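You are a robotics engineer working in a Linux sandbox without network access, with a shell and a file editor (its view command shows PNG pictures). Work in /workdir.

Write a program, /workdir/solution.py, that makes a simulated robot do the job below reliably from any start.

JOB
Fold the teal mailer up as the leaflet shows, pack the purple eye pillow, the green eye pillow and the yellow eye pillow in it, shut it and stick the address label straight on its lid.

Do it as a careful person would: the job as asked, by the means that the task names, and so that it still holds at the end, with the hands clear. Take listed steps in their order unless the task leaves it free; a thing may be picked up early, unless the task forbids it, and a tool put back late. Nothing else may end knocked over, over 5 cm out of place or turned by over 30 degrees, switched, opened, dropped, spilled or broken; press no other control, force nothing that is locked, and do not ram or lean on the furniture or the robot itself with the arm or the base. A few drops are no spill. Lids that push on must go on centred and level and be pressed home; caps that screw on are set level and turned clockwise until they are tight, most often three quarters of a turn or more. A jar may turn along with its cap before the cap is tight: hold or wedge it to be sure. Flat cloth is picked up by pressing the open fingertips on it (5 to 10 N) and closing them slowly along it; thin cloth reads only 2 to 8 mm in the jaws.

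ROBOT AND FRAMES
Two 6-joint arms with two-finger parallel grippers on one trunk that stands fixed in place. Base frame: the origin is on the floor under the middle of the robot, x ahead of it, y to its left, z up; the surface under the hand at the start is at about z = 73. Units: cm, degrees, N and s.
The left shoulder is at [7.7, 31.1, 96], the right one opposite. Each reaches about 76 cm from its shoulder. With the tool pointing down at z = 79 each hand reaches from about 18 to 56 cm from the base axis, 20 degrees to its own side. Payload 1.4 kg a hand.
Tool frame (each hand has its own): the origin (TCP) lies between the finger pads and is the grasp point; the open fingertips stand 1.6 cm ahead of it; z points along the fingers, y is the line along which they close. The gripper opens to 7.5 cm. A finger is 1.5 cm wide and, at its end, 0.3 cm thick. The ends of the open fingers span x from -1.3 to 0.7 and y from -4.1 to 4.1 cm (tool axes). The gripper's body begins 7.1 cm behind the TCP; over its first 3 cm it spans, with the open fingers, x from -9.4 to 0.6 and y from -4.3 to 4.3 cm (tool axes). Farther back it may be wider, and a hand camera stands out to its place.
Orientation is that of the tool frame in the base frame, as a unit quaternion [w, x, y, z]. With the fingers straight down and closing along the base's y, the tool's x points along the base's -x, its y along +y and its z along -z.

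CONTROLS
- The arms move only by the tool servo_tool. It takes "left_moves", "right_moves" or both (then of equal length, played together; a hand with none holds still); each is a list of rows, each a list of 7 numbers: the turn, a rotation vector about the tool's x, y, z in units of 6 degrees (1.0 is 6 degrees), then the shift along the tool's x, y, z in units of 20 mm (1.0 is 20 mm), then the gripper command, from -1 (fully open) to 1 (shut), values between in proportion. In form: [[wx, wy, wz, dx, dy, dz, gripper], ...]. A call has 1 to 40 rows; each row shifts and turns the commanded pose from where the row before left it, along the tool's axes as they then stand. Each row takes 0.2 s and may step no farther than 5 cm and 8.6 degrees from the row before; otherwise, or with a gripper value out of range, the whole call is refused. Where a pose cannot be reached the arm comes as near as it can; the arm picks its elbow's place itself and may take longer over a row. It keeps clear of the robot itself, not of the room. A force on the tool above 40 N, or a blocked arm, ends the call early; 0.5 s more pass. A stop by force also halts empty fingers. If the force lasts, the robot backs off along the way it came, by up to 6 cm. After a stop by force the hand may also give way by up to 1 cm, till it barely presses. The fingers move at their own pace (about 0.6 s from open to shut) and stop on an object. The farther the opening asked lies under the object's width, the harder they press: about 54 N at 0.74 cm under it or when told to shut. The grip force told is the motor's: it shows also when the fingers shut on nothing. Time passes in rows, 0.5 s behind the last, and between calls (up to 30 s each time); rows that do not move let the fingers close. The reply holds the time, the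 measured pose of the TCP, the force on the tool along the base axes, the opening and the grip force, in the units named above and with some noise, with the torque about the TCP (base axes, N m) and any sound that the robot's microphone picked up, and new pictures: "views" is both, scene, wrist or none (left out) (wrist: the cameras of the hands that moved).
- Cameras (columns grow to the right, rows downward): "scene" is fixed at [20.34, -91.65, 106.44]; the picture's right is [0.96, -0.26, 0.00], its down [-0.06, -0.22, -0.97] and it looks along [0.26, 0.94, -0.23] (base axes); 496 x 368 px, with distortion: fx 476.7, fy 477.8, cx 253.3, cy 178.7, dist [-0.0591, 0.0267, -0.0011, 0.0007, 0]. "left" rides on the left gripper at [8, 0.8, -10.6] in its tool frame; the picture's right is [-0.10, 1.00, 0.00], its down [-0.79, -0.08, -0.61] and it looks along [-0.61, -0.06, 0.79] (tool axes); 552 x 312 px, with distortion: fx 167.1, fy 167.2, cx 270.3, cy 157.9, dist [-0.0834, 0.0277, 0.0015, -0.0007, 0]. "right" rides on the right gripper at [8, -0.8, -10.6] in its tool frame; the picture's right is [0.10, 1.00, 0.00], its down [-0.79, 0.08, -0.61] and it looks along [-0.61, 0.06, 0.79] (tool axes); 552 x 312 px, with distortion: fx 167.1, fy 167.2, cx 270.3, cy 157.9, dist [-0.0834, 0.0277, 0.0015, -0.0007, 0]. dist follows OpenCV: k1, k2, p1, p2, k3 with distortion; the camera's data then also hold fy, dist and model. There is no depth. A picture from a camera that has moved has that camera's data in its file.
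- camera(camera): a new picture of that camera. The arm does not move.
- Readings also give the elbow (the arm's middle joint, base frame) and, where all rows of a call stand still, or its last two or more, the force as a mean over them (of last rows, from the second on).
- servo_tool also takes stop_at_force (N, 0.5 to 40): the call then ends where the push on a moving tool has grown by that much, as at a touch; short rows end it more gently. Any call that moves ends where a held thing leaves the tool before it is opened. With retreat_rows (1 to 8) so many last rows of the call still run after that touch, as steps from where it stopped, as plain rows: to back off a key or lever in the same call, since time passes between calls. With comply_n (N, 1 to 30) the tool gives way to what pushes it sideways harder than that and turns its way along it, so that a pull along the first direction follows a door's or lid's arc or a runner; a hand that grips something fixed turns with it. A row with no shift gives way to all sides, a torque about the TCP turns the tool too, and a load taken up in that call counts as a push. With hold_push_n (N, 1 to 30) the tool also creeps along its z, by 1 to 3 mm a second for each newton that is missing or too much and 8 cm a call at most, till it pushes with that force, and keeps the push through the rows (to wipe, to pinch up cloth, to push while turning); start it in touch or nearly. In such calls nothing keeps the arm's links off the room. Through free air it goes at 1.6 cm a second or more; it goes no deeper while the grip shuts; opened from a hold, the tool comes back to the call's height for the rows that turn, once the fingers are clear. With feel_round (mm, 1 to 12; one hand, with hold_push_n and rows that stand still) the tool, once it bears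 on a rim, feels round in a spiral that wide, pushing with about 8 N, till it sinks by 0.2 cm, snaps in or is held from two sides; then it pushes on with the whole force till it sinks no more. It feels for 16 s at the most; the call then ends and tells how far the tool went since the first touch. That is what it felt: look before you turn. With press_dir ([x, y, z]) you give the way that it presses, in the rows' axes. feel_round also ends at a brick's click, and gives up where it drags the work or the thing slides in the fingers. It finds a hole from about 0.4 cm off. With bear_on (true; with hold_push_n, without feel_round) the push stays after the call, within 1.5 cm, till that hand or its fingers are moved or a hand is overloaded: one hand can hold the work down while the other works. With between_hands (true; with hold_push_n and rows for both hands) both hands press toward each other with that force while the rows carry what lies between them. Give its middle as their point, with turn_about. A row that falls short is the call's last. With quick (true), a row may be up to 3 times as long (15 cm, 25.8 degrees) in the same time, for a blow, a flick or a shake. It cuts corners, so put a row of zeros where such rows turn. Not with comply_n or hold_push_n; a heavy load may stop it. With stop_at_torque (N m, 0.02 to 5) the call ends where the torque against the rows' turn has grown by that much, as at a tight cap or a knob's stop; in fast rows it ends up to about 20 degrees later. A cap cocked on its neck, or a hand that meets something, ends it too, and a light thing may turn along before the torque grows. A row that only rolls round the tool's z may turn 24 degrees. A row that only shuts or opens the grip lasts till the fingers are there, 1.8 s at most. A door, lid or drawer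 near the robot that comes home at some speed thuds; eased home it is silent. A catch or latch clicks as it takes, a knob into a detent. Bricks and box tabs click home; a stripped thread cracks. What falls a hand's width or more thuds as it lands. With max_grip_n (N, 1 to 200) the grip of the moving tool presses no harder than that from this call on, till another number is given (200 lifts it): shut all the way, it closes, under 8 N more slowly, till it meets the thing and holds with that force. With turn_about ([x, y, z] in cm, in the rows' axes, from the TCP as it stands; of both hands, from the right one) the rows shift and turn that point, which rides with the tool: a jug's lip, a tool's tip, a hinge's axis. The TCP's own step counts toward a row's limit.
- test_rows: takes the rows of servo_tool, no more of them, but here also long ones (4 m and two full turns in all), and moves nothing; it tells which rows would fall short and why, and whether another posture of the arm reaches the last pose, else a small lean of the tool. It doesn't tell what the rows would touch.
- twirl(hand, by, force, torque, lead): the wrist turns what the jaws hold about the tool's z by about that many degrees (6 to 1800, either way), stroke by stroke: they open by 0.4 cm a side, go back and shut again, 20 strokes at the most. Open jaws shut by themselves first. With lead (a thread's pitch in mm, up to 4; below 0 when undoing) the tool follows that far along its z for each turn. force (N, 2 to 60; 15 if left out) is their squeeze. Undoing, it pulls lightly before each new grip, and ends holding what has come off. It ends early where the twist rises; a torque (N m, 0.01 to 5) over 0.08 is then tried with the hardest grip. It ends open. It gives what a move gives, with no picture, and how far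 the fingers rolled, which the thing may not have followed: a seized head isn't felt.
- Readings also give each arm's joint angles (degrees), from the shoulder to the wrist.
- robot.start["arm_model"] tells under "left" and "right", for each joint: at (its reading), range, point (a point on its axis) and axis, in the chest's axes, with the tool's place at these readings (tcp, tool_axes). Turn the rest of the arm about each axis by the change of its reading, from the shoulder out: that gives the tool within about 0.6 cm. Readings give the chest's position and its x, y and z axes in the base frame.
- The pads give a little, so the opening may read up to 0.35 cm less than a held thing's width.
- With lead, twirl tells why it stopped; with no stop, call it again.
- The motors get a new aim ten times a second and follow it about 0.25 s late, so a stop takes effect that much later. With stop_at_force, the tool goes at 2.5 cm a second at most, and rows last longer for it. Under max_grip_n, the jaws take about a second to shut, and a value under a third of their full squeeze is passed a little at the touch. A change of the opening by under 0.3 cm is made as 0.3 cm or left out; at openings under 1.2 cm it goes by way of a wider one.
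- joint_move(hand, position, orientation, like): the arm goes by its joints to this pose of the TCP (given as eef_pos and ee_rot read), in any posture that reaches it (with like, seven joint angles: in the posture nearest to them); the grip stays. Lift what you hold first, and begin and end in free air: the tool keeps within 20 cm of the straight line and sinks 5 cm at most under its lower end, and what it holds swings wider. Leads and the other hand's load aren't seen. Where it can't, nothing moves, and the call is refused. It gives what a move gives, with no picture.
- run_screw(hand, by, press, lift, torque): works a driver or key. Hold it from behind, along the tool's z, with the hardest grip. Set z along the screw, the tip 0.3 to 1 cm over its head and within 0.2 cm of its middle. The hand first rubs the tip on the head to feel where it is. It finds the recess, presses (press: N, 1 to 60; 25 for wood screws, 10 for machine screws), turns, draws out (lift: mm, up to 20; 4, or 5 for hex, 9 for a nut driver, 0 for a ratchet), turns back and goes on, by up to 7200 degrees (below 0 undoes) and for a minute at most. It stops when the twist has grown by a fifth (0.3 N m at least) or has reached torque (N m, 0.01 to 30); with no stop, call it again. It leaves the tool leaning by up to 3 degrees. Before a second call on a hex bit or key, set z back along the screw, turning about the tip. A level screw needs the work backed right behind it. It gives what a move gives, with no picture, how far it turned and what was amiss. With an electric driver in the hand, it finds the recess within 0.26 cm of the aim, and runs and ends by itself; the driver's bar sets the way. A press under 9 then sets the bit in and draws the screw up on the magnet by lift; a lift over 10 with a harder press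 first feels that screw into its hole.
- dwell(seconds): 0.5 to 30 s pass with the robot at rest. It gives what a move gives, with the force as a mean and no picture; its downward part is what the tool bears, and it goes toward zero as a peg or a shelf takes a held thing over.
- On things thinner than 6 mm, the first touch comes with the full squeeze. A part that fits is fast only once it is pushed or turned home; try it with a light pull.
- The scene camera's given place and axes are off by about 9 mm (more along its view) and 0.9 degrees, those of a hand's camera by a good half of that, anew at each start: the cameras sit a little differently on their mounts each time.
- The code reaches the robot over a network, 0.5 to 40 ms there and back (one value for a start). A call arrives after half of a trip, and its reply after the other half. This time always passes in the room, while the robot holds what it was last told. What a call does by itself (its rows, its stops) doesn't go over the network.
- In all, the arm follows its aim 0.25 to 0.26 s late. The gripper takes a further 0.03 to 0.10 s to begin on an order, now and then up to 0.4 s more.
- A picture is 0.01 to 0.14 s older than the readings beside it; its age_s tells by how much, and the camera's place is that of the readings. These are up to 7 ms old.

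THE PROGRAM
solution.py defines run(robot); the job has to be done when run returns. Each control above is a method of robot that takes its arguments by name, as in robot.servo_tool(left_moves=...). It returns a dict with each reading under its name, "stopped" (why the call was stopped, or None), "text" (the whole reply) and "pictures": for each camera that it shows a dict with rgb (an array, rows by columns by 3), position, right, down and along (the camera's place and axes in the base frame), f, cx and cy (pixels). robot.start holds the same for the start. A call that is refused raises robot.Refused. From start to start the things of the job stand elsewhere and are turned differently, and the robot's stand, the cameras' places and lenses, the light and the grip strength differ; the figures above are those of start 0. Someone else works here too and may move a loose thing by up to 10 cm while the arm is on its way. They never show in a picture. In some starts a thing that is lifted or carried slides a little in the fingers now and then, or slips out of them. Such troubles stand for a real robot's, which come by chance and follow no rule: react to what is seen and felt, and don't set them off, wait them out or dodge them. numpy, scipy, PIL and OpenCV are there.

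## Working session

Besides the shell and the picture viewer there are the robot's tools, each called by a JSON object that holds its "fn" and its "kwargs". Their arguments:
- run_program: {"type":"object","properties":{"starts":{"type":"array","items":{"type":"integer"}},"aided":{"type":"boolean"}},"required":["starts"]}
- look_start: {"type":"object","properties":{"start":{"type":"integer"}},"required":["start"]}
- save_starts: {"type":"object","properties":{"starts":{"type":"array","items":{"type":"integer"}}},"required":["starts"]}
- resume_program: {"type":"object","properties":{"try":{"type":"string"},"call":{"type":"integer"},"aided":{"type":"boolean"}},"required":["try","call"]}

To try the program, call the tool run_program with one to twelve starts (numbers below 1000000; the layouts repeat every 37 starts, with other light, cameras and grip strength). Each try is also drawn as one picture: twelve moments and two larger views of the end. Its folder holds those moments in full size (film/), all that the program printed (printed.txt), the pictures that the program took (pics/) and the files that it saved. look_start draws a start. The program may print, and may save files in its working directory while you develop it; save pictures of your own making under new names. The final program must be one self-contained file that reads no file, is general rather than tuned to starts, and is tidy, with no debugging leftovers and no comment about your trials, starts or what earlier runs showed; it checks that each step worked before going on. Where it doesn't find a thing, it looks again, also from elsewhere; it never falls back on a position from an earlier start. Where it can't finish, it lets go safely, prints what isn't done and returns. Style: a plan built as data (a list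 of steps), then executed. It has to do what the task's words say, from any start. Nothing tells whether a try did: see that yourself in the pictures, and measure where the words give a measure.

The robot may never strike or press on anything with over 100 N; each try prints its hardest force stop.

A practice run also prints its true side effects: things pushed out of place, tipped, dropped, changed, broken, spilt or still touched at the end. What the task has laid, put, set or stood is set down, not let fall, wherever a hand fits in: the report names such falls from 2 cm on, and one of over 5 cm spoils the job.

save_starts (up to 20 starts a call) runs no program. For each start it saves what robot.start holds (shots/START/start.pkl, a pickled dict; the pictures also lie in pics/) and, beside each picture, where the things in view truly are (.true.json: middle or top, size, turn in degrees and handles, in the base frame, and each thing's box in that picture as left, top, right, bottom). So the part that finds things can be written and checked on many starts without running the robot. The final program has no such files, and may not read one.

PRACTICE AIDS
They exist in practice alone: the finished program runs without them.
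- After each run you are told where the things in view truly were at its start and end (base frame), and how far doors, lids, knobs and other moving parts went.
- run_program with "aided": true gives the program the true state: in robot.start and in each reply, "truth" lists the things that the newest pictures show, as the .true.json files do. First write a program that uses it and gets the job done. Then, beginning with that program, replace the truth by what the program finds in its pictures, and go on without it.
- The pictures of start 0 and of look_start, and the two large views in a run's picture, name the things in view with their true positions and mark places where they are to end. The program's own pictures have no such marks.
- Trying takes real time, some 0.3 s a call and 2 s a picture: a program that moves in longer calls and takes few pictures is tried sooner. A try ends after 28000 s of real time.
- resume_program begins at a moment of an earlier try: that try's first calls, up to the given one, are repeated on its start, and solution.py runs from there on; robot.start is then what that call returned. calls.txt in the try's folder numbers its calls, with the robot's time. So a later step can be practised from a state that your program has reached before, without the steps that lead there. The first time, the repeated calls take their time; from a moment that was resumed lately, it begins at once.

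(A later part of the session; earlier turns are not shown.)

```bash
cd /workdir; cat src/8b* src/8c*
```

```text
# ---------------------------------------------------------------- folding the tray

class Folder(Surveyor):
    """Folds the walls. A step that finds its work done already returns at once."""

    def bent(self, name, angle):
        return self.card.angle[name] >= angle

    def check(self, h, angles, *least, doubt=10):
        """Look whether the creases rest at about these angles, and at least at those given after them."""
        self.expect(angles, doubt, {name: self.card.angle[name] for name in angles})
        if not self.look(h):
            self.inspect(h)
        for name, low in zip(angles, least):
            self.require_bent(name, low)

    def lies_at(self, part, slack=1):
        return (np.abs(self.sites[part] - self.card.place()) < slack * vec(1.5, 1.5, 4)).all()

    def shift(self, h, part):
        """Slide the card, which the hand holds, to the site for a part of the work."""
        if self.lies_at(part):
            return
        moved, way = self.card.copy(self.sites[part]), self.way[h]
        goal = way.turned(self.card.centre, rot(EZ, moved.yaw - self.card.yaw)).but(moved.centre - self.card.centre)
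        self.move(h, goal, speed=5, turn=12)
        self.card = moved

    def hold_down(self, u, v, tilts, force):
        self.approach(RIGHT, lambda: pin(self.card, u, v, *tilts).but(11 * EZ))
        way = pin(self.card, u, v, *tilts)
        self.move(RIGHT, way.but(1.2 * EZ), way.but(.6 * EZ), way, way.but(F=-force * EZ), speed=15)

    def pinch_up(self, h, way, length, turn):
        """Pinch a flat panel between its crease and its edge and roll the hand; False if the edge slips off."""
        def standing(p, o):
            return way.but(p=p, at=vec(way.at[0], np.sign(way.at[1]) * (o / 2 + .15), way.at[2]))

        out = unit(way.R[:, 1] * (1, 1, 0)) * -np.sign(way.at[1])
        axis, p = np.cross(out, EZ), way.p + out * (way.o - length - .6)
        self.move(h, way.but(2 * EZ), way.but(EZ), speed=15)
        self.driver.settle(h, .2)
        self.move(h, way, way.but(F=-13 * EZ, T=-.3 * axis), speed=4, hold=1)
        self.move(h, standing(p, length - .1).but(o=0, F=-13 * EZ, T=-.3 * axis), hold=8, grip=8)
        held = self.gap(h, length - .2)
        p = self.driver.point(h, standing(p, held).at)
        for a, give in ((14, .8), (turn, 1.5)):
            if self.gap(h, held) > max(held - give, length - 1.5):
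                self.move(h, standing(p, held).but(R=rot(axis, a) @ way.R, o=0, F=-14 * EZ), turn=20)
        if self.gap(h, held) < max(held, length - .5) - 1.5:
            self.lift(h, 2 * EZ)
            self.move(h, way.but(5 * EZ), grip=200)
            return False
        self.driver.wait(3)
        way = standing(p - .3 * out, 7.5).but(o=7.5, F=-4 * EZ)
        self.move(h, way.but(R=self.way[h].R), hold=1, grip=200)
        self.move(h, way, way.but(F=-12 * EZ))
        self.lift(h, 8 * EZ)
        return True

    def prise(self, name, u, v, length, tilts, turn, enough):
        """Raise a panel on the left so far that a finger gets under it."""
        def make(tilt):
            return flat_pinch(self.card, u, v, length, self.card.ori(tilt), min(7.5, length + 1.3))

        def pressed(tilt):
            return [rolled(self.card, make(tilt), a).but(F=-14 * EZ) for a in (0, turn)]

        for _ in range(5):
            if self.bent(name, enough):
                return
            (tilt,), _ = self.choose(LEFT, pressed, tilts)
            self.approach(LEFT, lambda: make(tilt).but(9 * EZ))
            raised = self.pinch_up(LEFT, make(tilt), length, turn)
            self.check(LEFT, {name: .55 * turn - 6 if raised else self.card.angle[name]}, doubt=6)
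        self.require_bent(name, enough)

    def lay_straight(self):
        """Press on the flat card with both hands and draw it to its site."""
        def make(card, h, u, v, tilt):
            return pin(card, u, SIDE[h] * v, tilt, SIDE[h] * 10)

        def stops(h, *place):
            return [make(card, h, *place).but(x * EX, F=-12 * EZ) for card in (self.card, there) for x in (0, 2.5)]

        there = self.card.copy(self.sites['flat'])
        for _ in range(4):
            if self.lies_at('flat'):
                return
            places = {h: self.choose(h, lambda *place: stops(h, *place), (0, -4, 4, 9), (14, 9), (-15, -30, 0, 12))[0]
                      for h in HANDS}
            self.go(LEFT, make(self.card, LEFT, *places[LEFT]).but(9 * EZ))
            self.approach(RIGHT, lambda: make(self.card, RIGHT, *places[RIGHT]).but(9 * EZ))
            ways = {}
            for h in HANDS:
                start, end = (make(card, h, *places[h]) for card in (self.card, there))
                force = 12 * ((end.p - start.p) / max(norm(end.p - start.p), 2) * .55 - EZ)
                ways[h] = [start.but(2 * EZ), start, start.but(F=-12 * EZ), start.but(F=force), end.but(F=force),
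                           end.but(F=-6 * EZ), end, end.but(9 * EZ)]
            self.driver.move({h: ways[h][:1] for h in HANDS}, speed=15)
            self.driver.move({h: ways[h][1:-1] for h in HANDS}, speed=5, turn=12)
            self.driver.move({h: ways[h][-1:] for h in HANDS}, speed=15)
            before, self.card = self.card.place(), there
            if not self.look(*HANDS, places=np.linspace(before, there.place(), 4)[:3]):
                self.inspect(*HANDS)
        self.require(self.lies_at('flat', 2), 'the mailer does not follow the hands')

    def onto_lid(self):
        self.approach(LEFT, lambda: round_lid(self.card, self.card.angle['back'])[0])
        self.move(LEFT, *round_lid(self.card, self.card.angle['back']))

    def off_lid(self, a):
        far, near = round_lid(self.card, a)
        self.move(LEFT, near, hold=1)
        self.move(LEFT, far)

    def raise_back(self):
        """Get under the left wing and lift the lid, and the back wall with it, right over."""
        self.hold_down(-3.5, -9.2, (-12, -50), 20)
        self.approach(LEFT, lambda: under_wing(self.card, 16.7).but(9 * EZ))
        self.move(LEFT, under_wing(self.card, 16.7), under_wing(self.card, 11), speed=6)
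        self.move(LEFT, under_lid(self.card, 8), hold=3)
        self.move(LEFT, *(under_lid(self.card, a) for a in (16, 25, 35, 45, 55)), speed=6)
        self.move(LEFT, *(under_lid(self.card, a) for a in range(66, 147, 10)), speed=8)
        self.move(LEFT, *(under_lid(self.card, a, 70) for a in (115, 100, 85, 70)), speed=8)
        self.off_lid(68)
        self.lift(RIGHT, 11 * EZ)
        self.check(LEFT, {'back': 69, 'lid': 0, 'left wing': 15}, 45)

    def crease_back(self):
        """Press the back wall nearly flat, so that it springs back to nearly upright."""
        self.hold_down(-5.2, -14.8, (5, -35), 22)
        a = min(self.card.angle['back'] - 10, 65)
        self.go(LEFT, behind_wall(self.card, a, 180, out=8))
        self.move(LEFT, behind_wall(self.card, a, 180), *(behind_wall(self.card, a, 72) for a in range(70, 141, 10)),
                  speed=8)
        for a, push in ((148, 5), (152, 11), (156, 16)):
            self.move(LEFT, behind_wall(self.card, a, 0, push), speed=4, hold=2)
        self.move(LEFT, *(behind_wall(self.card, a, 90) for a in (145, 132, 119, 106, 93, 80, 72)),
                  behind_wall(self.card, 72, 180, out=8), speed=9)
        self.lift(RIGHT, 11 * EZ)
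        self.expect({'left back ear': -12, 'right back ear': -12, 'right wing': -4}, 6)
        self.check(LEFT, {'back': 80}, 72, doubt=6)

    def carry_by_lid(self):
        self.onto_lid()
        a = self.card.angle['back']
        way = under_lid(self.card, a, 180, 0, 0)
        self.move(LEFT, way.but(o=2.5, at=tip(.9)))
        self.move(LEFT, way, hold=2, grip=200)
        self.require_grip(LEFT, 'lid')
        self.shift(LEFT, 'front')
        self.require_grip(LEFT, 'lid')
        self.off_lid(a)
        self.check(LEFT, {'back': a}, 65, doubt=4)

    def over_front(self):
        """The right hand's rear finger comes to stand on the base, with the other one before the front wall."""
        self.approach(RIGHT, lambda: wall_clamp(self.card, 7.5, 0, -5.9).but(11 * EZ))
        way = wall_clamp(self.card, 7.5, 0, -5.9)
        self.move(RIGHT, way.but(4.5 * EZ), way.but(EZ), way, way.but(F=-11 * EZ), speed=14)

    def raise_front(self):
        """Lift the front wall by its left ear, and hand it over to the right hand."""
        self.prise('left front ear', -9.5, 10.5, 6.02, (0, -10), 40, 9)
        self.go(LEFT, ear_handle(self.card, 0, 2.2, 5).but(7 * EZ))
        self.hold_down(.5, -6, (-22, -25), 21)
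        self.look(LEFT, aim=LEFT)
        self.move(LEFT, *(ear_handle(self.card, 0, 2.2, out).but(.5 * EZ) for out in (5, 0)))
        self.move(LEFT, ear_handle(self.card, 0), hold=4, grip=15)
        self.require_grip(LEFT, 'front ear')
        self.expect({'front': 35, 'left front ear': 28}, 8)
        self.move(LEFT, *(ear_handle(self.card, a) for a in range(10, 71, 10)), speed=5)
        self.driver.wait(3)
        self.move(LEFT, ear_handle(self.card, 35).slack())
        self.lift(RIGHT, 11 * EZ)
        self.over_front()
        self.require_grip(LEFT, 'front ear')
        self.move(LEFT, *(ear_handle(self.card, a) for a in (46, 58, 70)), speed=6)
        self.move(RIGHT, wall_clamp(self.card, 3.2, 11), hold=2)
        self.move(LEFT, ear_handle(self.card, 68, 3), ear_handle(self.card, 68, 3, 5).but(1.5 * EZ), grip=200)
        self.move(LEFT, hover(self.way[LEFT], 7), speed=14)
        self.expect({'left front ear': 16}, 6)

    def clamp_front(self):
        """Shut the right hand on the front wall: it comes upright between the fingers."""
        if self.bent('front', 25):
            self.over_front()
        else:
            self.raise_front()
        self.move(RIGHT, *(wall_clamp(self.card, o) for o in np.arange(self.way[RIGHT].o - .4, 1.8, -.4)),
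                  wall_clamp(self.card, 0, 11, -6.65), hold=4, grip=200)
        self.move(RIGHT, self.way[RIGHT].but(F=-17 * EZ))
        self.require_grip(RIGHT, 'front wall')
        self.accept(RIGHT)
        self.expect({'front': 87}, 4)

    def fold_ear(self, h, wall):
        """Push an ear right over, so that it springs back to about a right angle."""
        name, back = f'{h} {wall} ear', wall == 'back'
        for _ in range(3):
            if self.bent(name, 76):
                return
            start = -26 if self.card.angle[name] < 50 else 5
            self.approach(h, lambda: hover(beside_ear(self.card, h, wall, start), 6 if back else 3))
            angles = start, *np.linspace(start + 16, 165 if back else 152, 13)
            self.move(h, beside_ear(self.card, h, wall, start), *(behind_ear(self.card, h, wall, a) for a in angles),
                      speed=7, hold=3)
            self.lift(h, self.card.towards(-1.5 if back else 1.5, 0, 7))
            self.check(h, {name: 84})
        self.require_bent(name, 68)

    def tap_back(self):
        """Freshen the back wall's crease."""
        self.onto_lid()
        self.move(LEFT, *(under_lid(self.card, a, 75, 6, 0) for a in (88, 100, 85)))
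        self.off_lid(79)
        self.check(LEFT, {'back': 78}, 66, doubt=6)

    def hold_ears(self):
        """Pinch the tips of both left ears and draw them down to the base: that holds both walls upright."""
        def over():
            return ear_tips(self.card, self.card.angle['back'], 5).but(self.card.towards(-2, .5, 9))

        self.approach(LEFT, over)
        card, a = self.card, self.card.angle['back']
        way = ear_tips(card, a, 5).but(card.towards(0, .5))
        self.move(LEFT, way.but(card.towards(-1, 0, 4)), way)
        self.driver.settle(LEFT, .2)
        self.move(LEFT, ear_tips(card, a, 1.3), hold=2)
        self.move(LEFT, ear_tips(card, a), hold=6, grip=8)
        self.move(LEFT, *(ear_tips(card, b, 0, 4) for b in np.linspace(a, 91, 4)[1:]), speed=3, hold=1)
        self.move(LEFT, ear_tips(card, 91, 0, 13).but(-.4 * EZ), speed=3, hold=1)
        self.move(LEFT, self.way[LEFT].but(), hold=3, grip=200)
        self.require_grip(LEFT, 'ears', .4, .3)
        self.move(RIGHT, self.way[RIGHT].slack(o=3), hold=2)
        self.lift(RIGHT, 10 * EZ)
        self.move(LEFT, ear_tips(card, 91).but(.1 * EZ))
        self.shift(LEFT, RIGHT)
        self.move(LEFT, self.way[LEFT].but(-.3 * EZ, F=-13 * EZ))
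        self.expect({'back': 90, 'front': 87, 'left back ear': 90, 'left front ear': 90}, 5)

    def flatten_wing(self):
        """The wing that was raised for a finger is pushed flat again, out of the side wall's way."""
        if not self.bent('left wing', 7):
            return
        way = before_wing(self.card, 48)
        self.go(LEFT, way.but(self.card.towards(-2, 2, 2)))
        self.move(LEFT, way, *(before_wing(self.card, a) for a in (10, -15, -45)), speed=6, hold=2)
        self.move(LEFT, before_wing(self.card, 0), way.but(self.card.towards(-1, 2)))
        self.expect({'left wing': 0}, 5)

    def roll_side(self, h):
        """Roll a side wall up, over the ears and down inside. The other hand tips the tray if the wall lies flat."""
        g, held = OTHER[h], self.way[OTHER[h]]
        self.approach(h, lambda: hover(under_side(self.card, h, 25.7), 9))
        card = self.card
        flat = card.on(f'{h} inner', 0, SIDE[h] * 24.3)[2] < TABLE + 4
        ways, tipped = rolls(card, h, flat), held.turned(card.at(0, SIDE[g] * 10.8), rot(card.towards(SIDE[h], 0), 7))
        if flat:
            self.move(g, held.but(F=-3 * EZ), tipped.but(F=-3 * EZ), turn=15)
        self.move(h, under_side(card, h, 25.7), under_side(card, h, 22.6 if flat else 20.5))
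        self.driver.move({g: [held.but(F=-3 * EZ) if flat else held, held], h: ways[:2]}, turn=15)
        self.move(h, *ways[2:6], speed=8)
        self.move(h, *ways[6:], speed=5)
        self.expect({f'{h} outer': 47, f'{h} top': 45, f'{h} inner': 40}, 15)

    def latch_side(self, h):
        """Shut the double wall and press it down till its tabs click into the base."""
        def closing(o, z):
            return Way(self.card.at(1.9, SIDE[h] * 11, z), self.card.ori(-44), o, tip(SIDE[h] * o / 2))

        clicks, palm = self.driver.clicks, palm_on_side(self.card, h, 1.4)
        self.move(h, closing(2.6, 3.2), closing(1.7, 3.5), closing(0, 3.8).but(self.card.towards(0, -.5 * SIDE[h])),
                  hold=4, grip=35, speed=2)
        if 1.1 < self.gap(h, .9) < 2.3:
            self.move(h, self.way[h].but(.7 * EZ), hold=4, grip=200)
        if abs(self.gap(h, .9) - .9) > .35:
            return
        self.move(h, self.way[h].but(o=1.4), hold=1)
        self.move(h, palm, speed=4)
        for force in (14, 20, 25, 30):
            locked = self.clicked(clicks)
            self.move(h, palm.but(F=-force * EZ), hold=2)
            self.move(h, self.way[h].but(o=0), hold=3, grip=35)
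            if locked or norm(self.driver.force(h)) > 25:
                break

    def lock_side(self, h):
        for _ in range(3):
            clicks = self.driver.clicks
            self.roll_side(h)
            with contextlib.suppress(Trouble):
                self.latch_side(h)
            self.move(h, self.way[h].slack(.8 * EZ))
            self.move(h, self.way[h].but(o=max(self.driver.opening(h), 2.5)), hold=2, grip=200)
            if self.clicked(clicks):
                return self.expect(ROLLED[h], 2)
            self.off_side(h)
        raise Trouble(f'the {h} side wall does not lock')

    def clicked(self, before):
        return self.driver.clicks > before

    def grip_side(self, u, z, tilt):
        """The right hand, which stands round the right wall, takes hold of it."""
        way = side_grip(self.card, RIGHT, u, z, tilt, 2.6)
        self.move(RIGHT, way.but(EZ), way)
        self.move(RIGHT, way.but(o=0), hold=3, grip=200)
        self.require_grip(RIGHT, 'side wall', .95, .35)

    def slide_tray(self, part, force):
        self.move(RIGHT, self.way[RIGHT].but(F=-EZ))
        self.shift(RIGHT, part)
        self.move(RIGHT, self.way[RIGHT].but(F=-force * EZ))
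        self.require_grip(RIGHT, 'side wall', .95, .35)

    def take_tray(self, part, u, z, tilt, force):
        """Slide the tray to a site by its right wall, and keep it pressed to the table there."""
        self.approach(RIGHT, lambda: side_grip(self.card, RIGHT, u, 3, tilt, 2.6).but(self.card.towards(-2, 0, 7)))
        self.grip_side(u, z, tilt)
        self.slide_tray(part, force)

    def off_side(self, h):
        way, o = self.way[h].slack(), min(self.driver.opening(h) + 2, 7.5)
        self.move(h, way)
        self.move(h, way.but(o=o), hold=1, grip=200)
        self.move(h, way.but(self.card.towards(-4, 0, 9), o=o), speed=14)


# ---------------------------------------------------------------- packing, shutting and labelling

class Job(Folder):
    def __init__(self, robot):
        super().__init__(robot)
        self.packed = []

    def pack(self, colour):
        """Lay a pillow on top of those in the tray, by way of a handier place if need be."""
        for _ in range(4):
            if colour in self.packed:
                return
            self.inspect(LEFT)
            if self.transfer(colour, [stacked(self.card, len(self.packed))], 20):
                self.see_pillow(colour)
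                u, v, _ = (self.blocks[colour].centre - self.card.centre) @ self.card.axes()
                self.require(abs(u) < 4 and abs(v) < 5, f'the {colour} pillow is not in the tray')
                self.packed.append(colour)
                del self.blocks[colour]
                return
            spots = [spot for _, spot in self.parking(colour, balls_round(self.card.cloud(), 6))]
            self.transfer(colour, spots[:12:2], 55) or self.drag(colour)
        raise Trouble(f'the {colour} pillow cannot be gripped')

    def fold_tuck(self):
        if self.bent('tuck', 40):
            return
        self.approach(LEFT, lambda: tuck_grip(self.card, 0, 3, 12))
        a = max(self.card.angle['tuck'], 0)
        self.move(LEFT, tuck_grip(self.card, a, 3, 12), tuck_grip(self.card, a, 3))
        self.driver.settle(LEFT, .2)
        self.move(LEFT, tuck_grip(self.card, a).slack(), hold=4, grip=200)
        self.require_grip(LEFT, 'tuck flap')
        self.move(LEFT, *(tuck_grip(self.card, b) for b in np.linspace(a, 104, 8)[1:]), turn=25, hold=2)
        self.move(LEFT, tuck_grip(self.card, 85), tuck_grip(self.card, 70), tuck_grip(self.card, 52).slack())
        self.move(LEFT, tuck_grip(self.card, 52, 2.5), tuck_grip(self.card, 52, 2.5, 13))
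        self.check(LEFT, {'tuck': 51}, 38, doubt=6)

    def start_wing(self, h):
        """Bend a wing so far that a finger can go on to push it from outside."""
        name = f'{h} wing'
        if self.bent(name, 30):
            return
        self.approach(h, lambda: wing_grip(self.card, h, max(self.card.angle[name], 3), 3.5, 17.5))
        a = max(self.card.angle[name], 3)
        self.move(h, wing_grip(self.card, h, a, 3.5))
        self.move(h, wing_grip(self.card, h, a).slack(), hold=4, grip=20)
        self.require_grip(h, 'wing')
        self.move(h, *(wing_grip(self.card, h, b) for b in np.linspace(15, 78, 5)), turn=25, hold=2)
        self.move(h, wing_grip(self.card, h, 37).slack())
        self.move(h, wing_grip(self.card, h, 37, 2.5), wing_grip(self.card, h, 37, 2.5, 17), grip=200)
        self.expect({name: 38}, 6)

    def fold_wing(self, h):
        """Push a wing flat against the lid and take both between the fingers, while the other hand bears the push."""
        g, held = OTHER[h], self.way[OTHER[h]]
        self.approach(h, lambda: beside_lid(self.card, h, 0, 1.7, 16.5))
        ways = [behind_wing(self.card, h, a, 37) for a in (37, 48, 60, 75, 90, 105, 120, 135, 150, 160)]
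        bearing = [held.but(F=held.F - way.F, T=held.T - np.cross(way.p - held.p, way.F) / 100) for way in ways]
        self.driver.move({h: ways, g: bearing}, speed=5)
        self.driver.move({h: lid_grip(self.card, h, 0, 0), g: held}, hold=4)
        self.move(h, lid_grip(self.card, h, 0, 1.6 * (h == LEFT)), grip=200)
        self.expect({f'{h} wing': 172}, 2)
        self.require_grip(h, 'lid and its wing', .75, .35)

    def off_wing(self, h, a, gap):
        self.move(h, beside_lid(self.card, h, a, 2.1, 6.7), hold=1)
        self.move(h, beside_lid(self.card, h, a, gap, 9.2), beside_lid(self.card, h, a, gap, 15), speed=5)
        self.expect({f'{h} wing': 98})

    def crease_lid(self):
        """Bend the lid forward, and slide the box to its last site on the way back."""
        self.move(LEFT, *(lid_grip(self.card, LEFT, a) for a in (0, 10, 20, 30, 45, 58)), turn=20, hold=2)
        self.require_grip(LEFT, 'lid and its wing', .75, .35)
        self.card = self.card.copy(self.sites['shut'])
        self.move(LEFT, lid_grip(self.card, LEFT, 37, .3), lid_grip(self.card, LEFT, 29, 0), speed=6, turn=20)
        self.off_wing(LEFT, 29, 3.4)
        self.check(LEFT, {'lid': 28}, 18, doubt=5)

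    def bend_tuck(self):
        """The right hand pinches the tuck flap towards the lid, against the left hand behind the box."""
        def together(*stages, speed):
            ways = [straddle(card, *stage) for stage in stages]
            stops = [stop.but(F=-card.towards(1, 0) * max(way.F @ card.towards(1, 0) - .3, 0)) for way in ways]
            self.driver.move({LEFT: stops, RIGHT: ways}, speed=speed)

        def over():
            return straddle(self.card, self.card.angle['lid'], self.card.angle['tuck'], 3.9, -20, 7.5).slack(3 * EZ)

        self.go(LEFT, backstop(self.card).but(self.card.towards(1.5, 0, 1)))
        self.approach(RIGHT, over)
        card, stop, a = self.card, backstop(self.card), self.card.angle['lid']
        self.move(LEFT, stop)
        self.move(RIGHT, over().but(-2.4 * EZ))
        for h in HANDS:
            self.driver.settle(h)
        together((max(a, 42), 56, 3.9, -20, 7.5), (max(a, 50), 62, 3.9, -20, 7.5), (55, 72, 3.8, -20, 7.5), speed=5)
        together((56, 85, 3.7, -22), (56, 100, 3.6, -24), (56, 117, 3.5, -24), speed=4)
        self.driver.move({LEFT: stop, RIGHT: self.way[RIGHT].slack(F=-1.5 * EZ)}, hold=2)
        self.expect({'lid': 53, 'tuck': 114}, 6, {'lid': a, 'tuck': 52})

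    def lower_lid(self):
        """Turn the pinched lid down until the tuck flap has gone in behind the front wall."""
        for _ in range(5):
            self.require(self.look(RIGHT), 'the mailer is not in sight')
            self.require_bent('tuck', 102, 140)
            a = self.card.angle['lid']
            if a >= 70:
                return
            step, way = min(74 - a, 12), self.way[RIGHT]
            self.move(RIGHT, way.turned(self.card.at(6.65, 0, 6.66), rot(self.card.towards(0, -1), step)), speed=4,
                      hold=2)
            self.expect({'lid': a + .8 * step, 'tuck': self.card.angle['tuck']}, 4)
        raise Trouble('the lid does not go down')

    def press_lid(self):
        """The front finger lets the tuck flap go and the rear one pushes the lid home."""
        card, way = self.card, self.way[RIGHT]
        side, hinge = -np.sign(way.at[1]), card.at(6.65, 0, 6.66)
        way = way.but(p=way.point(tip(side * way.o / 2)), o=6, at=tip(3 * side), F=-4 * EZ)
        self.move(RIGHT, way, hold=2)
        for a, tilt, push in ((80, -22, 4), (90, -5, 5)):
            p = way.turned(hinge, rot(card.towards(0, -1), a - card.angle['lid'])).p
            self.move(RIGHT, way.but(p=p, R=straddle(card, a, 90, 3, tilt).R, F=-push * EZ), speed=4)
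        self.move(RIGHT, self.way[RIGHT].but(F=-15 * EZ), hold=3)
        self.lift(RIGHT, 8 * EZ)
        self.lift(LEFT, card.towards(1, 3, 7))
        self.expect({'tuck': 90, 'left wing': 90, 'right wing': 90}, 3, {'lid': 50, 'tuck': 55})
        self.check(RIGHT, {'lid': 90}, 64, doubt=8)

    def press_home(self):
        for _ in range(2):
            if self.bent('lid', 86):
                return
            self.approach(RIGHT, lambda: on_label(self.card, -5, -15).but(6 * EZ))
            way = on_label(self.card.copy(angles={'lid': 90}), -5, -15)
            self.move(RIGHT, way.but(F=-4 * EZ), way.but(F=-18 * EZ), speed=4, hold=3)
            self.lift(RIGHT, 9 * EZ)
            self.check(RIGHT, {'lid': 90}, doubt=8)
        self.require_bent('lid', 86)

    def see_label(self):
        """Look closely at the label on its feeder; tells whether it still lies where it was thought to."""
        before = self.blocks['label']
        now = find_label(self.views(RIGHT), before.centre, 15) or self.seek('label')
        self.blocks.update(label=now, feeder=feeder_under(now))
        return norm(now.centre - before.centre) < 1.5 and abs(now.yaw - before.yaw) < 8

    def require_label(self):
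        if abs(self.gap(RIGHT, .1) - .1) > .085:
            self.held.pop(RIGHT, None)
            raise Trouble('the label is not between the fingers')

    def take_label(self):
        def make(hold):
            label = self.blocks['label']
            return [label_grip(label, hold, 3).but(label.R @ shift) for shift in (vec(-5, 0, 2), ZERO)]

        def margin(hold):
            ways = *make(hold), laying(self.card, hold, 33, 3), laying(self.card, hold, 6)
            return min(8, *(Arm.margin(self.arm[RIGHT].solve(way.point(), way.R)) for way in ways))

        for _ in range(4):
            hold = max(map(label_hold, (0, 15, -15, 30, -30)), key=margin)
            self.go(RIGHT, make(hold)[0])
            if self.see_label():
                break
        (far, way), label = make(hold), self.blocks['label']
        self.move(RIGHT, far.but(-2 * EZ), way)
        self.driver.settle(RIGHT)
        self.move(RIGHT, way.but(o=0), hold=4, grip=20)
        self.move(RIGHT, way.but(label.R @ vec(-.5, 0, 2), o=0), speed=3)
        self.move(RIGHT, way.but(label.R @ vec(-2, 0, 7), o=0), speed=6)
        self.require_label()
        self.held[RIGHT] = hold

    def watch(self, point, axes):
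        choice, _ = self.choose(LEFT, lambda *choice: [watching(point, axes, *choice)], (0, -8, -16, -24),
                                (0, -45, -90, 45, -135))
        self.go(LEFT, watching(point, axes, *choice))

    def see_hold(self):
        """Look how the label sits in the fingers, in which it may have slid."""
        self.go(RIGHT, showing(self.card))
        self.require_label()
        swing, along, across = self.held[RIGHT]
        p, R = self.driver.point(RIGHT, tip()), self.driver.pose(RIGHT)[1]
        axes = frame(-R[:, 1], x=R[:, 2]) @ rot(EY, 5)
        centre = p - axes @ rot(EZ, -swing) @ vec(along, across, 0)
        self.watch(centre, axes)
        label = find_label(self.views(LEFT), centre, 8, axes)
        if label and norm(label.centre - centre) < 3 and abs(label.yaw + swing) < 30:
            self.held[RIGHT] = -label.yaw, *((p - label.centre) @ axes @ label.R)[:2]

    def lay_label(self):
        """The far end goes on first, and the left hand pins it while the right one lets go."""
        if RIGHT not in self.held:
            return
        self.see_hold()
        self.approach(RIGHT, lambda: laying(self.card, self.held[RIGHT], 33, 3))
        self.require_label()
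        card, hold = self.card, self.held[RIGHT]
        self.move(RIGHT, laying(card, hold, 33, 1.5))
        self.driver.settle(RIGHT)
        self.move(RIGHT, *(laying(card, hold, a) for a in (33, 25, 15, 6)), speed=3)
        self.tap_label(2.8)
        opened = self.way[RIGHT].but(.5 * EZ, o=1.4)
        del self.held[RIGHT]
        self.move(RIGHT, opened, hold=2)
        self.move(RIGHT, opened.but(card.towards(-5, 0, .5)), speed=3, grip=200)
        self.lift(RIGHT, card.towards(-2, -8, 6))
        self.home(RIGHT)
        self.lift(LEFT, 2 * EZ)

    def tap_label(self, u):
        tilts, _ = self.choose(LEFT, lambda *tilts: [on_label(self.card, u, *tilts)], (0, 15, -15), (20, 0, 40),
                               (-30, -60, -90, 60))
        way = on_label(self.card, u, *tilts)
        self.go(LEFT, way.but(3 * EZ))
        self.move(LEFT, way.but(EZ), way, way.but(F=-8 * EZ))

    def press_label(self):
        for u in (0, -3):
            self.tap_label(u)
            self.lift(LEFT, 3 * EZ)

    def check_label(self):
        self.watch(on_lid(self.card, 0), self.card.axes())
        self.check(LEFT, {'lid': 90}, 86, doubt=4)
        label = find_label(self.views(LEFT), on_lid(self.card, 0), 10, self.card.axes())
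        self.require(label, 'the label is not to be seen on the lid')
        self.require(abs(label.yaw) < 8 and norm(label.centre - on_lid(self.card, 0)) < 2.5, 'the label is askew')
```

```bash
cd /workdir; cat src/6* src/7a*
```

```text
# ---------------------------------------------------------------- seeing the other things

COLOURS = {'purple': lambda a, b: np.minimum(-b, a + .1) / .15,
           'green': lambda a, b: np.minimum(-a, b + .2 * a) / .12,
           'yellow': lambda a, b: np.minimum(b - 1.2 * a - .05, .5 - 2 * np.abs(a - .16)) / .15}
PILLOW, LABEL, FEEDER, FOAM = (11.8, 5.4, 1.8), (9, 6, .3), (12, 12, 7.5), (23.4, 5.6, 4.6)


class Mosaic:
    """Some views blended on a square, with rows along the x and columns along the y of the axes given."""

    def __init__(self, views, centre, half, step, axes=np.eye(3)):
        self.step, ticks = step, np.arange(-int(half / step), int(half / step) + 1) * step
        self.points = centre + np.stack(np.meshgrid(ticks, ticks, 0, indexing='ij'), -1)[:, :, 0] @ axes.T
        layers, weights = [], []
        for view in views:
            sight = self.points - view.p
            layers.append(sample(view.rgb, view.project(self.points)))
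            weights.append(view.shows(self.points) * view.focus[0] ** 2 * -(sight @ axes[:, 2]) / norm(sight) ** 3)
        weights = np.array(weights)
        weights *= weights > .25 * weights.max(0)
        self.seen = weights.sum(0) > 0
        self.light = np.log((weights[..., None] * layers).sum(0) / (weights.sum(0)[..., None] + 1e-9) + 10)

    def chroma(self):
        return self.light[..., 0] - self.light[..., 1], self.light[..., 1] - self.light[..., 2]

    def mean(self, feature, yaw, size, offset=(0, 0)):
        """Round each point, the mean of what is seen of a feature in a rectangle that is turned by yaw."""
        reach = int((norm(vec(*size)) / 2 + norm(vec(*offset))) / self.step) + 1
        grid = np.moveaxis(np.mgrid[-reach:reach + 1, -reach:reach + 1], 0, -1) * self.step @ rot(EZ, yaw)[:2, :2]
        kernel = np.clip((vec(*size) / 2 - np.abs(grid - offset)) / self.step + .5, 0, 1).prod(-1)
        total, seen = (cv2.filter2D(np.float32(layer), -1, np.float32(kernel / kernel.sum()), borderType=0)
                       for layer in (feature * self.seen, self.seen))
        return total / np.maximum(seen, .2), seen

    def best(self, score, yaws):
        scores = np.array([score(yaw) for yaw in yaws])
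        i, row, column = np.unravel_index(scores.argmax(), scores.shape)
        return self.points[row, column], yaws[i], scores.max()


def search(views, centre, half, scorer, yaws, axes=np.eye(3)):
    """The place, yaw and score of the best match in a square: first coarsely, then finely."""
    mosaic = Mosaic(views, centre, half, .4, axes)
    place, yaw, _ = mosaic.best(scorer(mosaic), yaws)
    mosaic = Mosaic(views, place, 10, .125, axes)
    return mosaic.best(scorer(mosaic), yaw + np.arange(-7., 8))


def find_pillow(views, colour, centre, half):
    def scorer(mosaic):
        feature = np.clip(COLOURS[colour](*mosaic.chroma()), 0, 1)

        def score(yaw):
            inside, seen = mosaic.mean(feature, yaw, (11.6, 5.5))
            return (2 * inside - 1.9 * mosaic.mean(feature, yaw, (14.2, 8.5))[0]) * np.minimum(seen + .3, 1)
        return score

    place, yaw, score = search(views, centre, half, scorer, np.arange(-90., 90, 7.5))
    return Block(place, yaw, PILLOW, 0) if score > .25 else None


def find_label(views, centre, half, axes=np.eye(3)):
    """The label is brighter than what lies beyond each of its sides."""
    def scorer(mosaic):
        bright = mosaic.light.min(-1)
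        white = np.clip((bright - np.percentile(bright[mosaic.seen], 50) - .1) / .3, 0, 1) if mosaic.seen.any() else 0

        def score(yaw):
            sides = []
            for out, size in ((vec(4.5, 0), (.5, 5)), (vec(0, 3), (8, .5))):
                for k in (1, -1):
                    (inner, _), (outer, seen) = (mosaic.mean(bright, yaw, size, k * (out + d * unit(out)))
                                                 for d in (-.25, .4))
                    sides.append(np.tanh((inner - outer) * 3) * (seen > .3))
            return (np.mean(sides, 0) + np.min(sides, 0) / 2) * mosaic.mean(white, yaw, LABEL[:2])[0]
        return score

    place, yaw, score = search(views, centre, half, scorer, np.arange(-90., 90, 6), axes)
    return Block(place, yaw, LABEL, 2.5) if score > .2 else None


def feeder_under(label):
    return Block(vec(*label.centre[:2], TABLE + FEEDER[2] / 2) + label.R @ vec(3.8, 0, 0), label.yaw, FEEDER)


def find_foam(views):
    """The dark block that bounds the free part of the table on the left."""
    mosaic = Mosaic(views, (42, 50, TABLE), 28, .4)
    bright, warm = mosaic.light.mean(-1), sum(mosaic.chroma())
    warm = np.clip(1 + (warm - np.median(warm[mosaic.seen])) / .2, 0, 1)

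    def score(yaw):
        (cool, seen), (dark, _) = (mosaic.mean(f, yaw, FOAM[:2]) for f in (1 - warm, bright))
        (wood, _), (lit, _) = (mosaic.mean(f, yaw, (FOAM[0], 2), (0, -3.8)) for f in (warm, bright))
        return cool * wood * seen * np.clip(.3 + 2 * (lit - dark), 0, 1) * (mosaic.points[..., 1] > 30)

    place, yaw, score = mosaic.best(score, [0])
    return Block(place + FOAM[2] / 2 * EZ, yaw, FOAM) if score > .25 else None


# ---------------------------------------------------------------- how the hands stand to the card

def flat_pinch(card, u, v, length, R, opening):
    """One finger on a crease at (u, v), the other beyond the edge of the panel; the tool point is the former."""
    out = card.towards(0, np.sign(v))
    R = rot(np.cross(out, EZ), -2.3) @ R
    at = tip(-np.sign(R[:, 1] @ out) * (opening / 2 + .15), -.3 - .7 * np.clip(8 * R[2, 0], -1, 1))
    return Way(card.at(u, v, .25) - out * max(opening - length - .45, .15), R, opening, at)


def rolled(card, way, a):
    """A flat pinch, rolled about its crease so that the panel rises."""
    return way.turned(way.p, rot(card.towards(np.sign((way.p - card.centre) @ card.axes()[:, 1]), 0), a))


def pin(card, u, v, *tilts):
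    return Way(card.at(u, v, .3), card.ori(*tilts), 0, tip())


def under_lid(card, a, rest=0, o=None, du=None):
    """The left hand's lower finger bears the lid while the back wall stands at a degrees."""
    along, behind = card.towards(cosd(a), 0, sind(a)), lambda a: card.towards(sind(a), 0, -cosd(a))
    r, o = ramp(a, 8, 12, 25, 9, 100, 9, 135, 9.8), (.7 if a < 60 else 2.5) if o is None else o
    du = ramp(a, 10, -.2, 40, -.25, 70, -.3, 90, -.3, 115, -.12, 145, -.1) if du is None else du
    wrist = card.towards(du, 1, ramp(a, 10, .4, 25, .3, 60, .25, 90, .3, 115, .35, 145, .42))
    p = card.at(6.65, ramp(a, 8, 10.5, 25, 8.6, 70, 8.6, 100, 8.9), .15) + r * along + .3 * behind(a)
    R = frame(-wrist, y=behind(a - ramp(a, 90, 0, 115, 15)))
    return Way(p, R, o, tip(o / 2 + .15), -behind(a) * crease(a, 21, rest) / r)


def under_wing(card, v):
    return under_lid(card, 3, o=3).slack(p=card.at(19, v, .4))


def round_lid(card, a):
    """Open fingers on either side of the lid, and the way there."""
    way = under_lid(card, a, du=0).slack(o=6, at=tip(1.1))
    return [way.but(card.towards(0, 8, 2.4)), way]


def behind_wall(card, a, rest=0, push=0, out=0):
    """Shut fingers behind the lid and, farther over, behind the back wall itself."""
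    r, behind = ramp(a, 80, 10, 90, 9.5, 102, 8, 115, 5.3), card.towards(sind(a), 0, -cosd(a))
    p = card.at(6.65 + r * cosd(a), ramp(a, 80, 9, 102, 8) + out, .15 + r * sind(a)) + .45 * behind
    tilt, lean = ramp(a, 80, 62, 115, 40, 140, 20), ramp(a, 60, 12, 75, 5, 115, -15, 140, -10)
    R = card.ori(tilt, lean, ramp(a, 80, 75, 140, 62))
    return Way(p, R, 0, tip(), -behind * (push + crease(a, 21, rest) / r))


def ear_handle(card, a, o=0, out=0):
    """The left front ear between the fingers, with the front wall at a degrees."""
    R, swing = card.axes() @ rot(EY, a), ramp(a, 0, 0, 20, 12, 45, 25, 70, 33)
    up, along = -R[:, 0], R @ vec(0, cosd(30), sind(30))
    fingers = frame(-along * cosd(swing) - up * sind(swing), y=R @ vec(0, sind(30), -cosd(30)))
    force = R[:, 2] * crease(a, 21) / 3.4 * (o == 0)
    return Way(card.at(-6.65, 10.5 + out, .15) + 3.6 * up + 2.2 * along, fingers, o, tip(), force)


def wall_clamp(card, o, push=9, u=-6.1):
    """The right hand's rear finger stands on the base, behind the front wall."""
    return Way(card.at(u, -7.5, .3), card.ori(-20, 2 * (o < 1), 90), o, tip(-o / 2), -push * EZ)


def behind_ear(card, h, wall, a):
    """Shut fingers that push an ear which stands at a degrees."""
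    k, name = SIDE[h], f'{h} {wall} ear'
    R, t = card.frames({name: a})[name]
    if wall == 'back':
        u = ramp(a, 30, 9.5, 80, 9.95)
        tilts = (ramp(a, 10, -12, 60, -25, 100, -35, 150, -42), k * ramp(a, 0, 47, 100, 32, 165, 22),
                 k * ramp(a, 20, 0, 60, 15))
    else:
        u, tilts = -9.95, (ramp(a, 100, 0, 150, 10), k * ramp(a, 100, 20, 150, 30), k * 30)
    p = t + R @ vec(u, k * 14.8, ramp(a, -26, -1.9, 0, -1.3, 60, -.7))
    return Way(p, card.ori(*tilts), 0, tip(), R[:, 2] * crease(a, 6) / 4.3)


def beside_ear(card, h, wall, a):
    """From where the fingers get behind an ear."""
    return behind_ear(card, h, wall, a).slack(card.towards(0, 3 * SIDE[h], 2.5) if wall == 'back' else 5 * EZ)


def ear_tips(card, a, o=0, push=0):
    """The tips of both left ears between the fingers, with the back wall at a degrees."""
    p = card.on('left back ear', 7.85, 15.6, 0, {'back': a, 'left back ear': 90})
    return Way(p, card.ori(ramp(a, 70, -52, 91, -40)), o, tip(), -push * EZ)


def before_wing(card, a):
    return Way(card.on('left wing', 20, 13.7, .6, {'left wing': a}), card.ori(-40, 25), 0, tip(x=-1))


def under_side(card, h, v):
    return Way(card.at(0, SIDE[h] * v, .8), card.ori(-33, SIDE[h] * 48), 0, tip())


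def rolling(card, h, outer, bend, r, lean, o=None):
    """One finger on the inner wall, r from its crease. With no opening given, the other bears the outer wall."""
    def way(a):
        return vec(cosd(a), sind(a))

    k, top, inner = SIDE[h], ramp(bend, 0, 0, 40, 9, 100, 16, 150, 25, 180, 70), outer + bend
    lever, normal = 6.53 * way(outer) + .68 * way(outer + top) + r * way(inner), way(inner + 90)
    p, force = vec(10.8, .15) + lever - .33 * normal, normal * crease(outer, 13) / max(lever @ way(inner), 8)
    if outer > 80:
        force = ramp(inner, 140, -1.5, 180, -2, 255, -1), min(normal[1] * (crease(bend - top, 13) / r + .7), -.5)
    if o is None:
        o = max((.15 - (lever - .33 * normal) @ way(outer - 90)) / (way(-lean) @ way(outer - 90)) - .15, .9)
    R = card.ori(ramp(inner, 205, -33, 255, -42), k * lean)
    return Way(card.at(1.5, k * p[0], p[1]), R, o, tip(-k * (o / 2 + .15)), card.towards(0, k * force[0], force[1]))


def rolls(card, h, flat):
    """The waypoints that roll a side wall up and over, as far as 55 degrees past level."""
    rising = ((10, 12, 4.8), (14, 20, 4.4), (25, 35, 3.8), (40, 48, 3.5)) if flat else (
        (6, 46, 2.4), (18, 50, 2.4), (32, 54, 2.6), (45, 57, 3))
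    return [rolling(card, h, *stage) for stage in (
        *((*stage, 50, 0) for stage in rising), (56, 60, 3.4, 50, 3), (67, 66, 3.8, 50, 6.5), (80, 72, 4.2, 50),
        (91, 90, 4.6, 36), (91, 115, 4.7, 20), (91, 145, 4.6, 8))]


def side_grip(card, h, u, z, tilt, o):
    return Way(card.at(u, SIDE[h] * 10.46, z), card.ori(tilt), o, tip())


def palm_on_side(card, h, o):
    return Way(card.at(-4.3, SIDE[h] * 10.46, 7.2), card.ori(-50.5), o, vec(.5, 0, -7.1))


def face_grip(card, h, name, u, v, swing, o, angles, forward=0, up=1):
    """Fingers from the side on both faces of the lid or one of its flaps."""
    R, t = card.frames(angles)[name]
    fingers = R @ frame((-sind(swing), -SIDE[h] * cosd(swing), 0), x=-EX * up)
    return Way(t + R @ vec(u, SIDE[h] * v, forward), fingers, o, tip())


def tuck_grip(card, a, o=0, v=6.8):
    way = face_grip(card, LEFT, 'tuck', 29.3, v, 15, o, {'tuck': a}, up=-1)
    return way.but(T=card.towards(0, -1) * crease(a, 19) / 100 * (o == 0))


def wing_grip(card, h, a, o=0, v=11.8):
    way = face_grip(card, h, f'{h} wing', 20.3, v, 32, o, {f'{h} wing': a})
    return way.but(T=-SIDE[h] * EZ * crease(a, 12) / 100 * (o == 0))


def beside_lid(card, h, a, gap, v):
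    """One finger behind the lid, which stands at a degrees, and the other so far in front of it."""
    u, swing = (20.6, 15) if h == LEFT else (21.6, 17)
    return face_grip(card, h, 'lid', u, v, swing, gap + .8, {'lid': a}, gap / 2 - .4)


def behind_wing(card, h, a, rest):
    r = ramp(a, 40, 2.7, 90, 3.7, 120, 4)
    way = beside_lid(card, h, 0, r * sind(a) + .15, 9.7 + r * cosd(a) + .15 * sind(a))
    return way.but(F=card.towards(0, -SIDE[h]) * crease(a + 4, 12, rest) / r * sind(a))


def lid_grip(card, h, a, share=1.):
    """The lid and its folded wing between the fingers, with its hinge pressed down."""
    way, force = beside_lid(card, h, a, 1.1, 6.6), -5 * EZ
    torque = np.cross(card.at(6.65, SIDE[h] * 7, 6.65) - way.p, force) + card.towards(0, -1) * crease(a, 19)
    return way.but(o=0, F=force * share, T=torque * share / 100)


def backstop(card):
    return Way(card.at(7.3, 2, 5.6), card.ori(47, 0, 75), 0, tip())


def straddle(card, lid, tuck, r, tilt, o=None):
    """One finger on the tuck flap, r from its crease, and the other on the lid."""
    def way(a):
        return card.towards(-sind(a), 0, cosd(a))

    corner, across = card.at(6.65, 0, 6.66) + 12.94 * way(lid), card.towards(cosd(tilt), 0, -sind(tilt))
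    p, normal = corner + r * way(lid + tuck) - .15 * way(lid + tuck + 90), -way(lid + 90)
    if o is None:
        o = np.clip(((corner - p) @ normal + .15) / (across @ normal), 0, 7.5)
    R = frame(card.towards(-sind(tilt), 0, -cosd(tilt)), x=card.towards(0, -1))
    bend = crease(tuck, 19, 49) / r
    pull = (crease(lid, 21, 30) - bend * (r + 12.94 * cosd(tuck))) / (12.94 * sind(tuck))
    force = bend * way(lid + tuck + 90) + pull * way(lid + tuck)
    return Way(p, R @ rot(EY, -10), o, tip(-np.sign(R[:, 1] @ across) * o / 2), force)


def level_pinch(p, heading, dip, o):
    """Fingers one above the other."""
    return Way(p, frame(vec(cosd(heading) * cosd(dip), sind(heading) * cosd(dip), -sind(dip)), y=-EZ), o, tip())


def label_hold(swing):
    """How the fingers hold the label: their swing from its long side, and their place along and across it."""
    return swing, -3.2, -swing / 40


def label_grip(label, hold, o=0):
    """The end of the label that hangs over its feeder, between the fingers."""
    swing, along, across = hold
    return level_pinch(label.centre + label.R @ vec(along, across, 0), label.yaw + swing, 30, o)


def on_lid(card, u, z=0):
    """A point of the line along which the label is to lie."""
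    return card.on('lid', 19.7 - u, -2, -.15 - z)


def laying(card, hold, a, z=0):
    """The held end of the label, which leans by a degrees and whose far end is z above the lid."""
    swing, along, across = hold
    p = on_lid(card, 4.5 - (4.5 - along) * cosd(a), (4.5 - along) * sind(a) + z) + card.towards(0, across)
    return level_pinch(p, card.yaw + swing, np.clip(a - 3, 22, 30), 0)


def showing(card):
    """The held label, with its face to the left hand."""
    return level_pinch(card.at(-3, -3, 15), 60, 28, 0)


def watching(point, axes, slant, roll):
    """The left hand's camera looks at a point from 19 cm, about along the z of these axes."""
    return Way(point, axes @ rot(EY, slant) @ rot(EZ, roll) @ rot(EY, -16) @ DOWN, 7.5, vec(2.8, .8, 7.7))


def on_label(card, u, *tilts):
    return Way(on_lid(card, u), card.ori(*tilts), 0, tip())


def pillow_grip(pillow, turn, tilt, along, lean, twist=0):
    p = pillow.centre + rot(EZ, pillow.yaw + turn) @ vec(along, 0, -.55 + 3 * abs(sind(lean)) + .5 * abs(sind(tilt)))
    return Way(p, rot(EZ, pillow.yaw + turn + twist) @ rot(EX, -lean) @ rot(EY, tilt) @ DOWN, 7.5, tip())


def pillow_balls(pillow, way):
    """Balls that fill a pillow, in the frame of the tool that has gripped it."""
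    points = pillow.centre + vec(*itertools.product((-5, -2.5, 2.5, 5), (-1.8, 1.8), (0,))) @ pillow.R.T
    return np.c_[(points - way.point()) @ way.R, np.full((len(points), 2), (.9, FINGER))]


def stacked(card, level):
    return Block(card.at(1, 0, .3 + PILLOW[2] * (level + .5)), card.yaw + 90, PILLOW, 0)


# The waypoints that decide where the card should lie for each part of the work.

def flat_work(card):
    pinch = flat_pinch(card, 19.6, 9.7, 5.34, card.ori(-35), 6.6)
    return {LEFT: [pinch, rolled(card, pinch, 38), under_wing(card, 16.7),
                   *(under_lid(card, a) for a in (8, 25, 55, 90, 120, 146)), round_lid(card, 70)[0],
                   behind_wall(card, 59, out=8), *(behind_wall(card, a) for a in (70, 110, 156))],
            RIGHT: [pin(card, -3.5, -9.2, -12, -50), pin(card, -5.2, -14.8, 5, -35)]}


def front_work(card):
    card = card.copy(angles={'front': 86, 'back': 75})
    return {LEFT: [flat_pinch(card, -9.5, 10.5, 6.02, card.ori(), 7.3), ear_handle(card, 0, 2.2, 5),
                   ear_handle(card, 70), round_lid(card, 80)[0], ear_tips(card, 69), ear_tips(card, 91),
                   *(behind_ear(card, LEFT, wall, a) for wall in ('front', 'back') for a in (-26, 60, 160))],
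            RIGHT: [pin(card, .5, -6, -22, -25), wall_clamp(card, 7.5), wall_clamp(card, 0)]}


def side_work(card, h):
    card = card.copy(angles={'front': 86, 'back': 90})
    return {h: [under_side(card, h, 25.7), *rolls(card, h, True), palm_on_side(card, h, 0), beside_ear(card, h, 'back', -26),
                *(behind_ear(card, h, wall, a) for wall in ('front', 'back') for a in (-26, 60, 160))],
            OTHER[h]: [ear_tips(card, 91) if h == RIGHT else side_grip(card, RIGHT, 1.5, 1, -38, 0)]}


def lid_work(card):
    card = card.copy(angles={'back': 90})
    ways = {h: [wing_grip(card, h, 3, 3.5, 17.5), wing_grip(card, h, 78), beside_lid(card, h, 0, 1.7, 16.5),
                lid_grip(card, h, 0)] for h in HANDS}
    ways[LEFT] += [tuck_grip(card, 0, 3, 12), tuck_grip(card, 50), tuck_grip(card, 104), lid_grip(card, LEFT, 58)]
    ways[RIGHT] += [side_grip(card, RIGHT, -1, 3, -42, 0)]
    return ways


def pack_work(card):
    return {LEFT: [pillow_grip(stacked(card, 0), 180, tilt, 0, -12).but(z * EZ) for tilt in (0, -20) for z in (0, 9)],
            RIGHT: [side_grip(card, RIGHT, -1, 3, -42, 0)]}


def shut_work(card):
    card, hold = card.copy(angles={'back': 90, 'lid': 90}), label_hold(0)
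    return {LEFT: [backstop(card).but(card.towards(1.5, 0, 1)), beside_lid(card, LEFT, 29, 3.4, 15),
                   lid_grip(card, LEFT, 29)],
            RIGHT: [straddle(card, 30, 49, 3.9, -20), straddle(card, 56, 114, 3.6, -30), laying(card, hold, 33, 3),
                    laying(card, hold, 6).but(card.towards(-5, 0))]}
```

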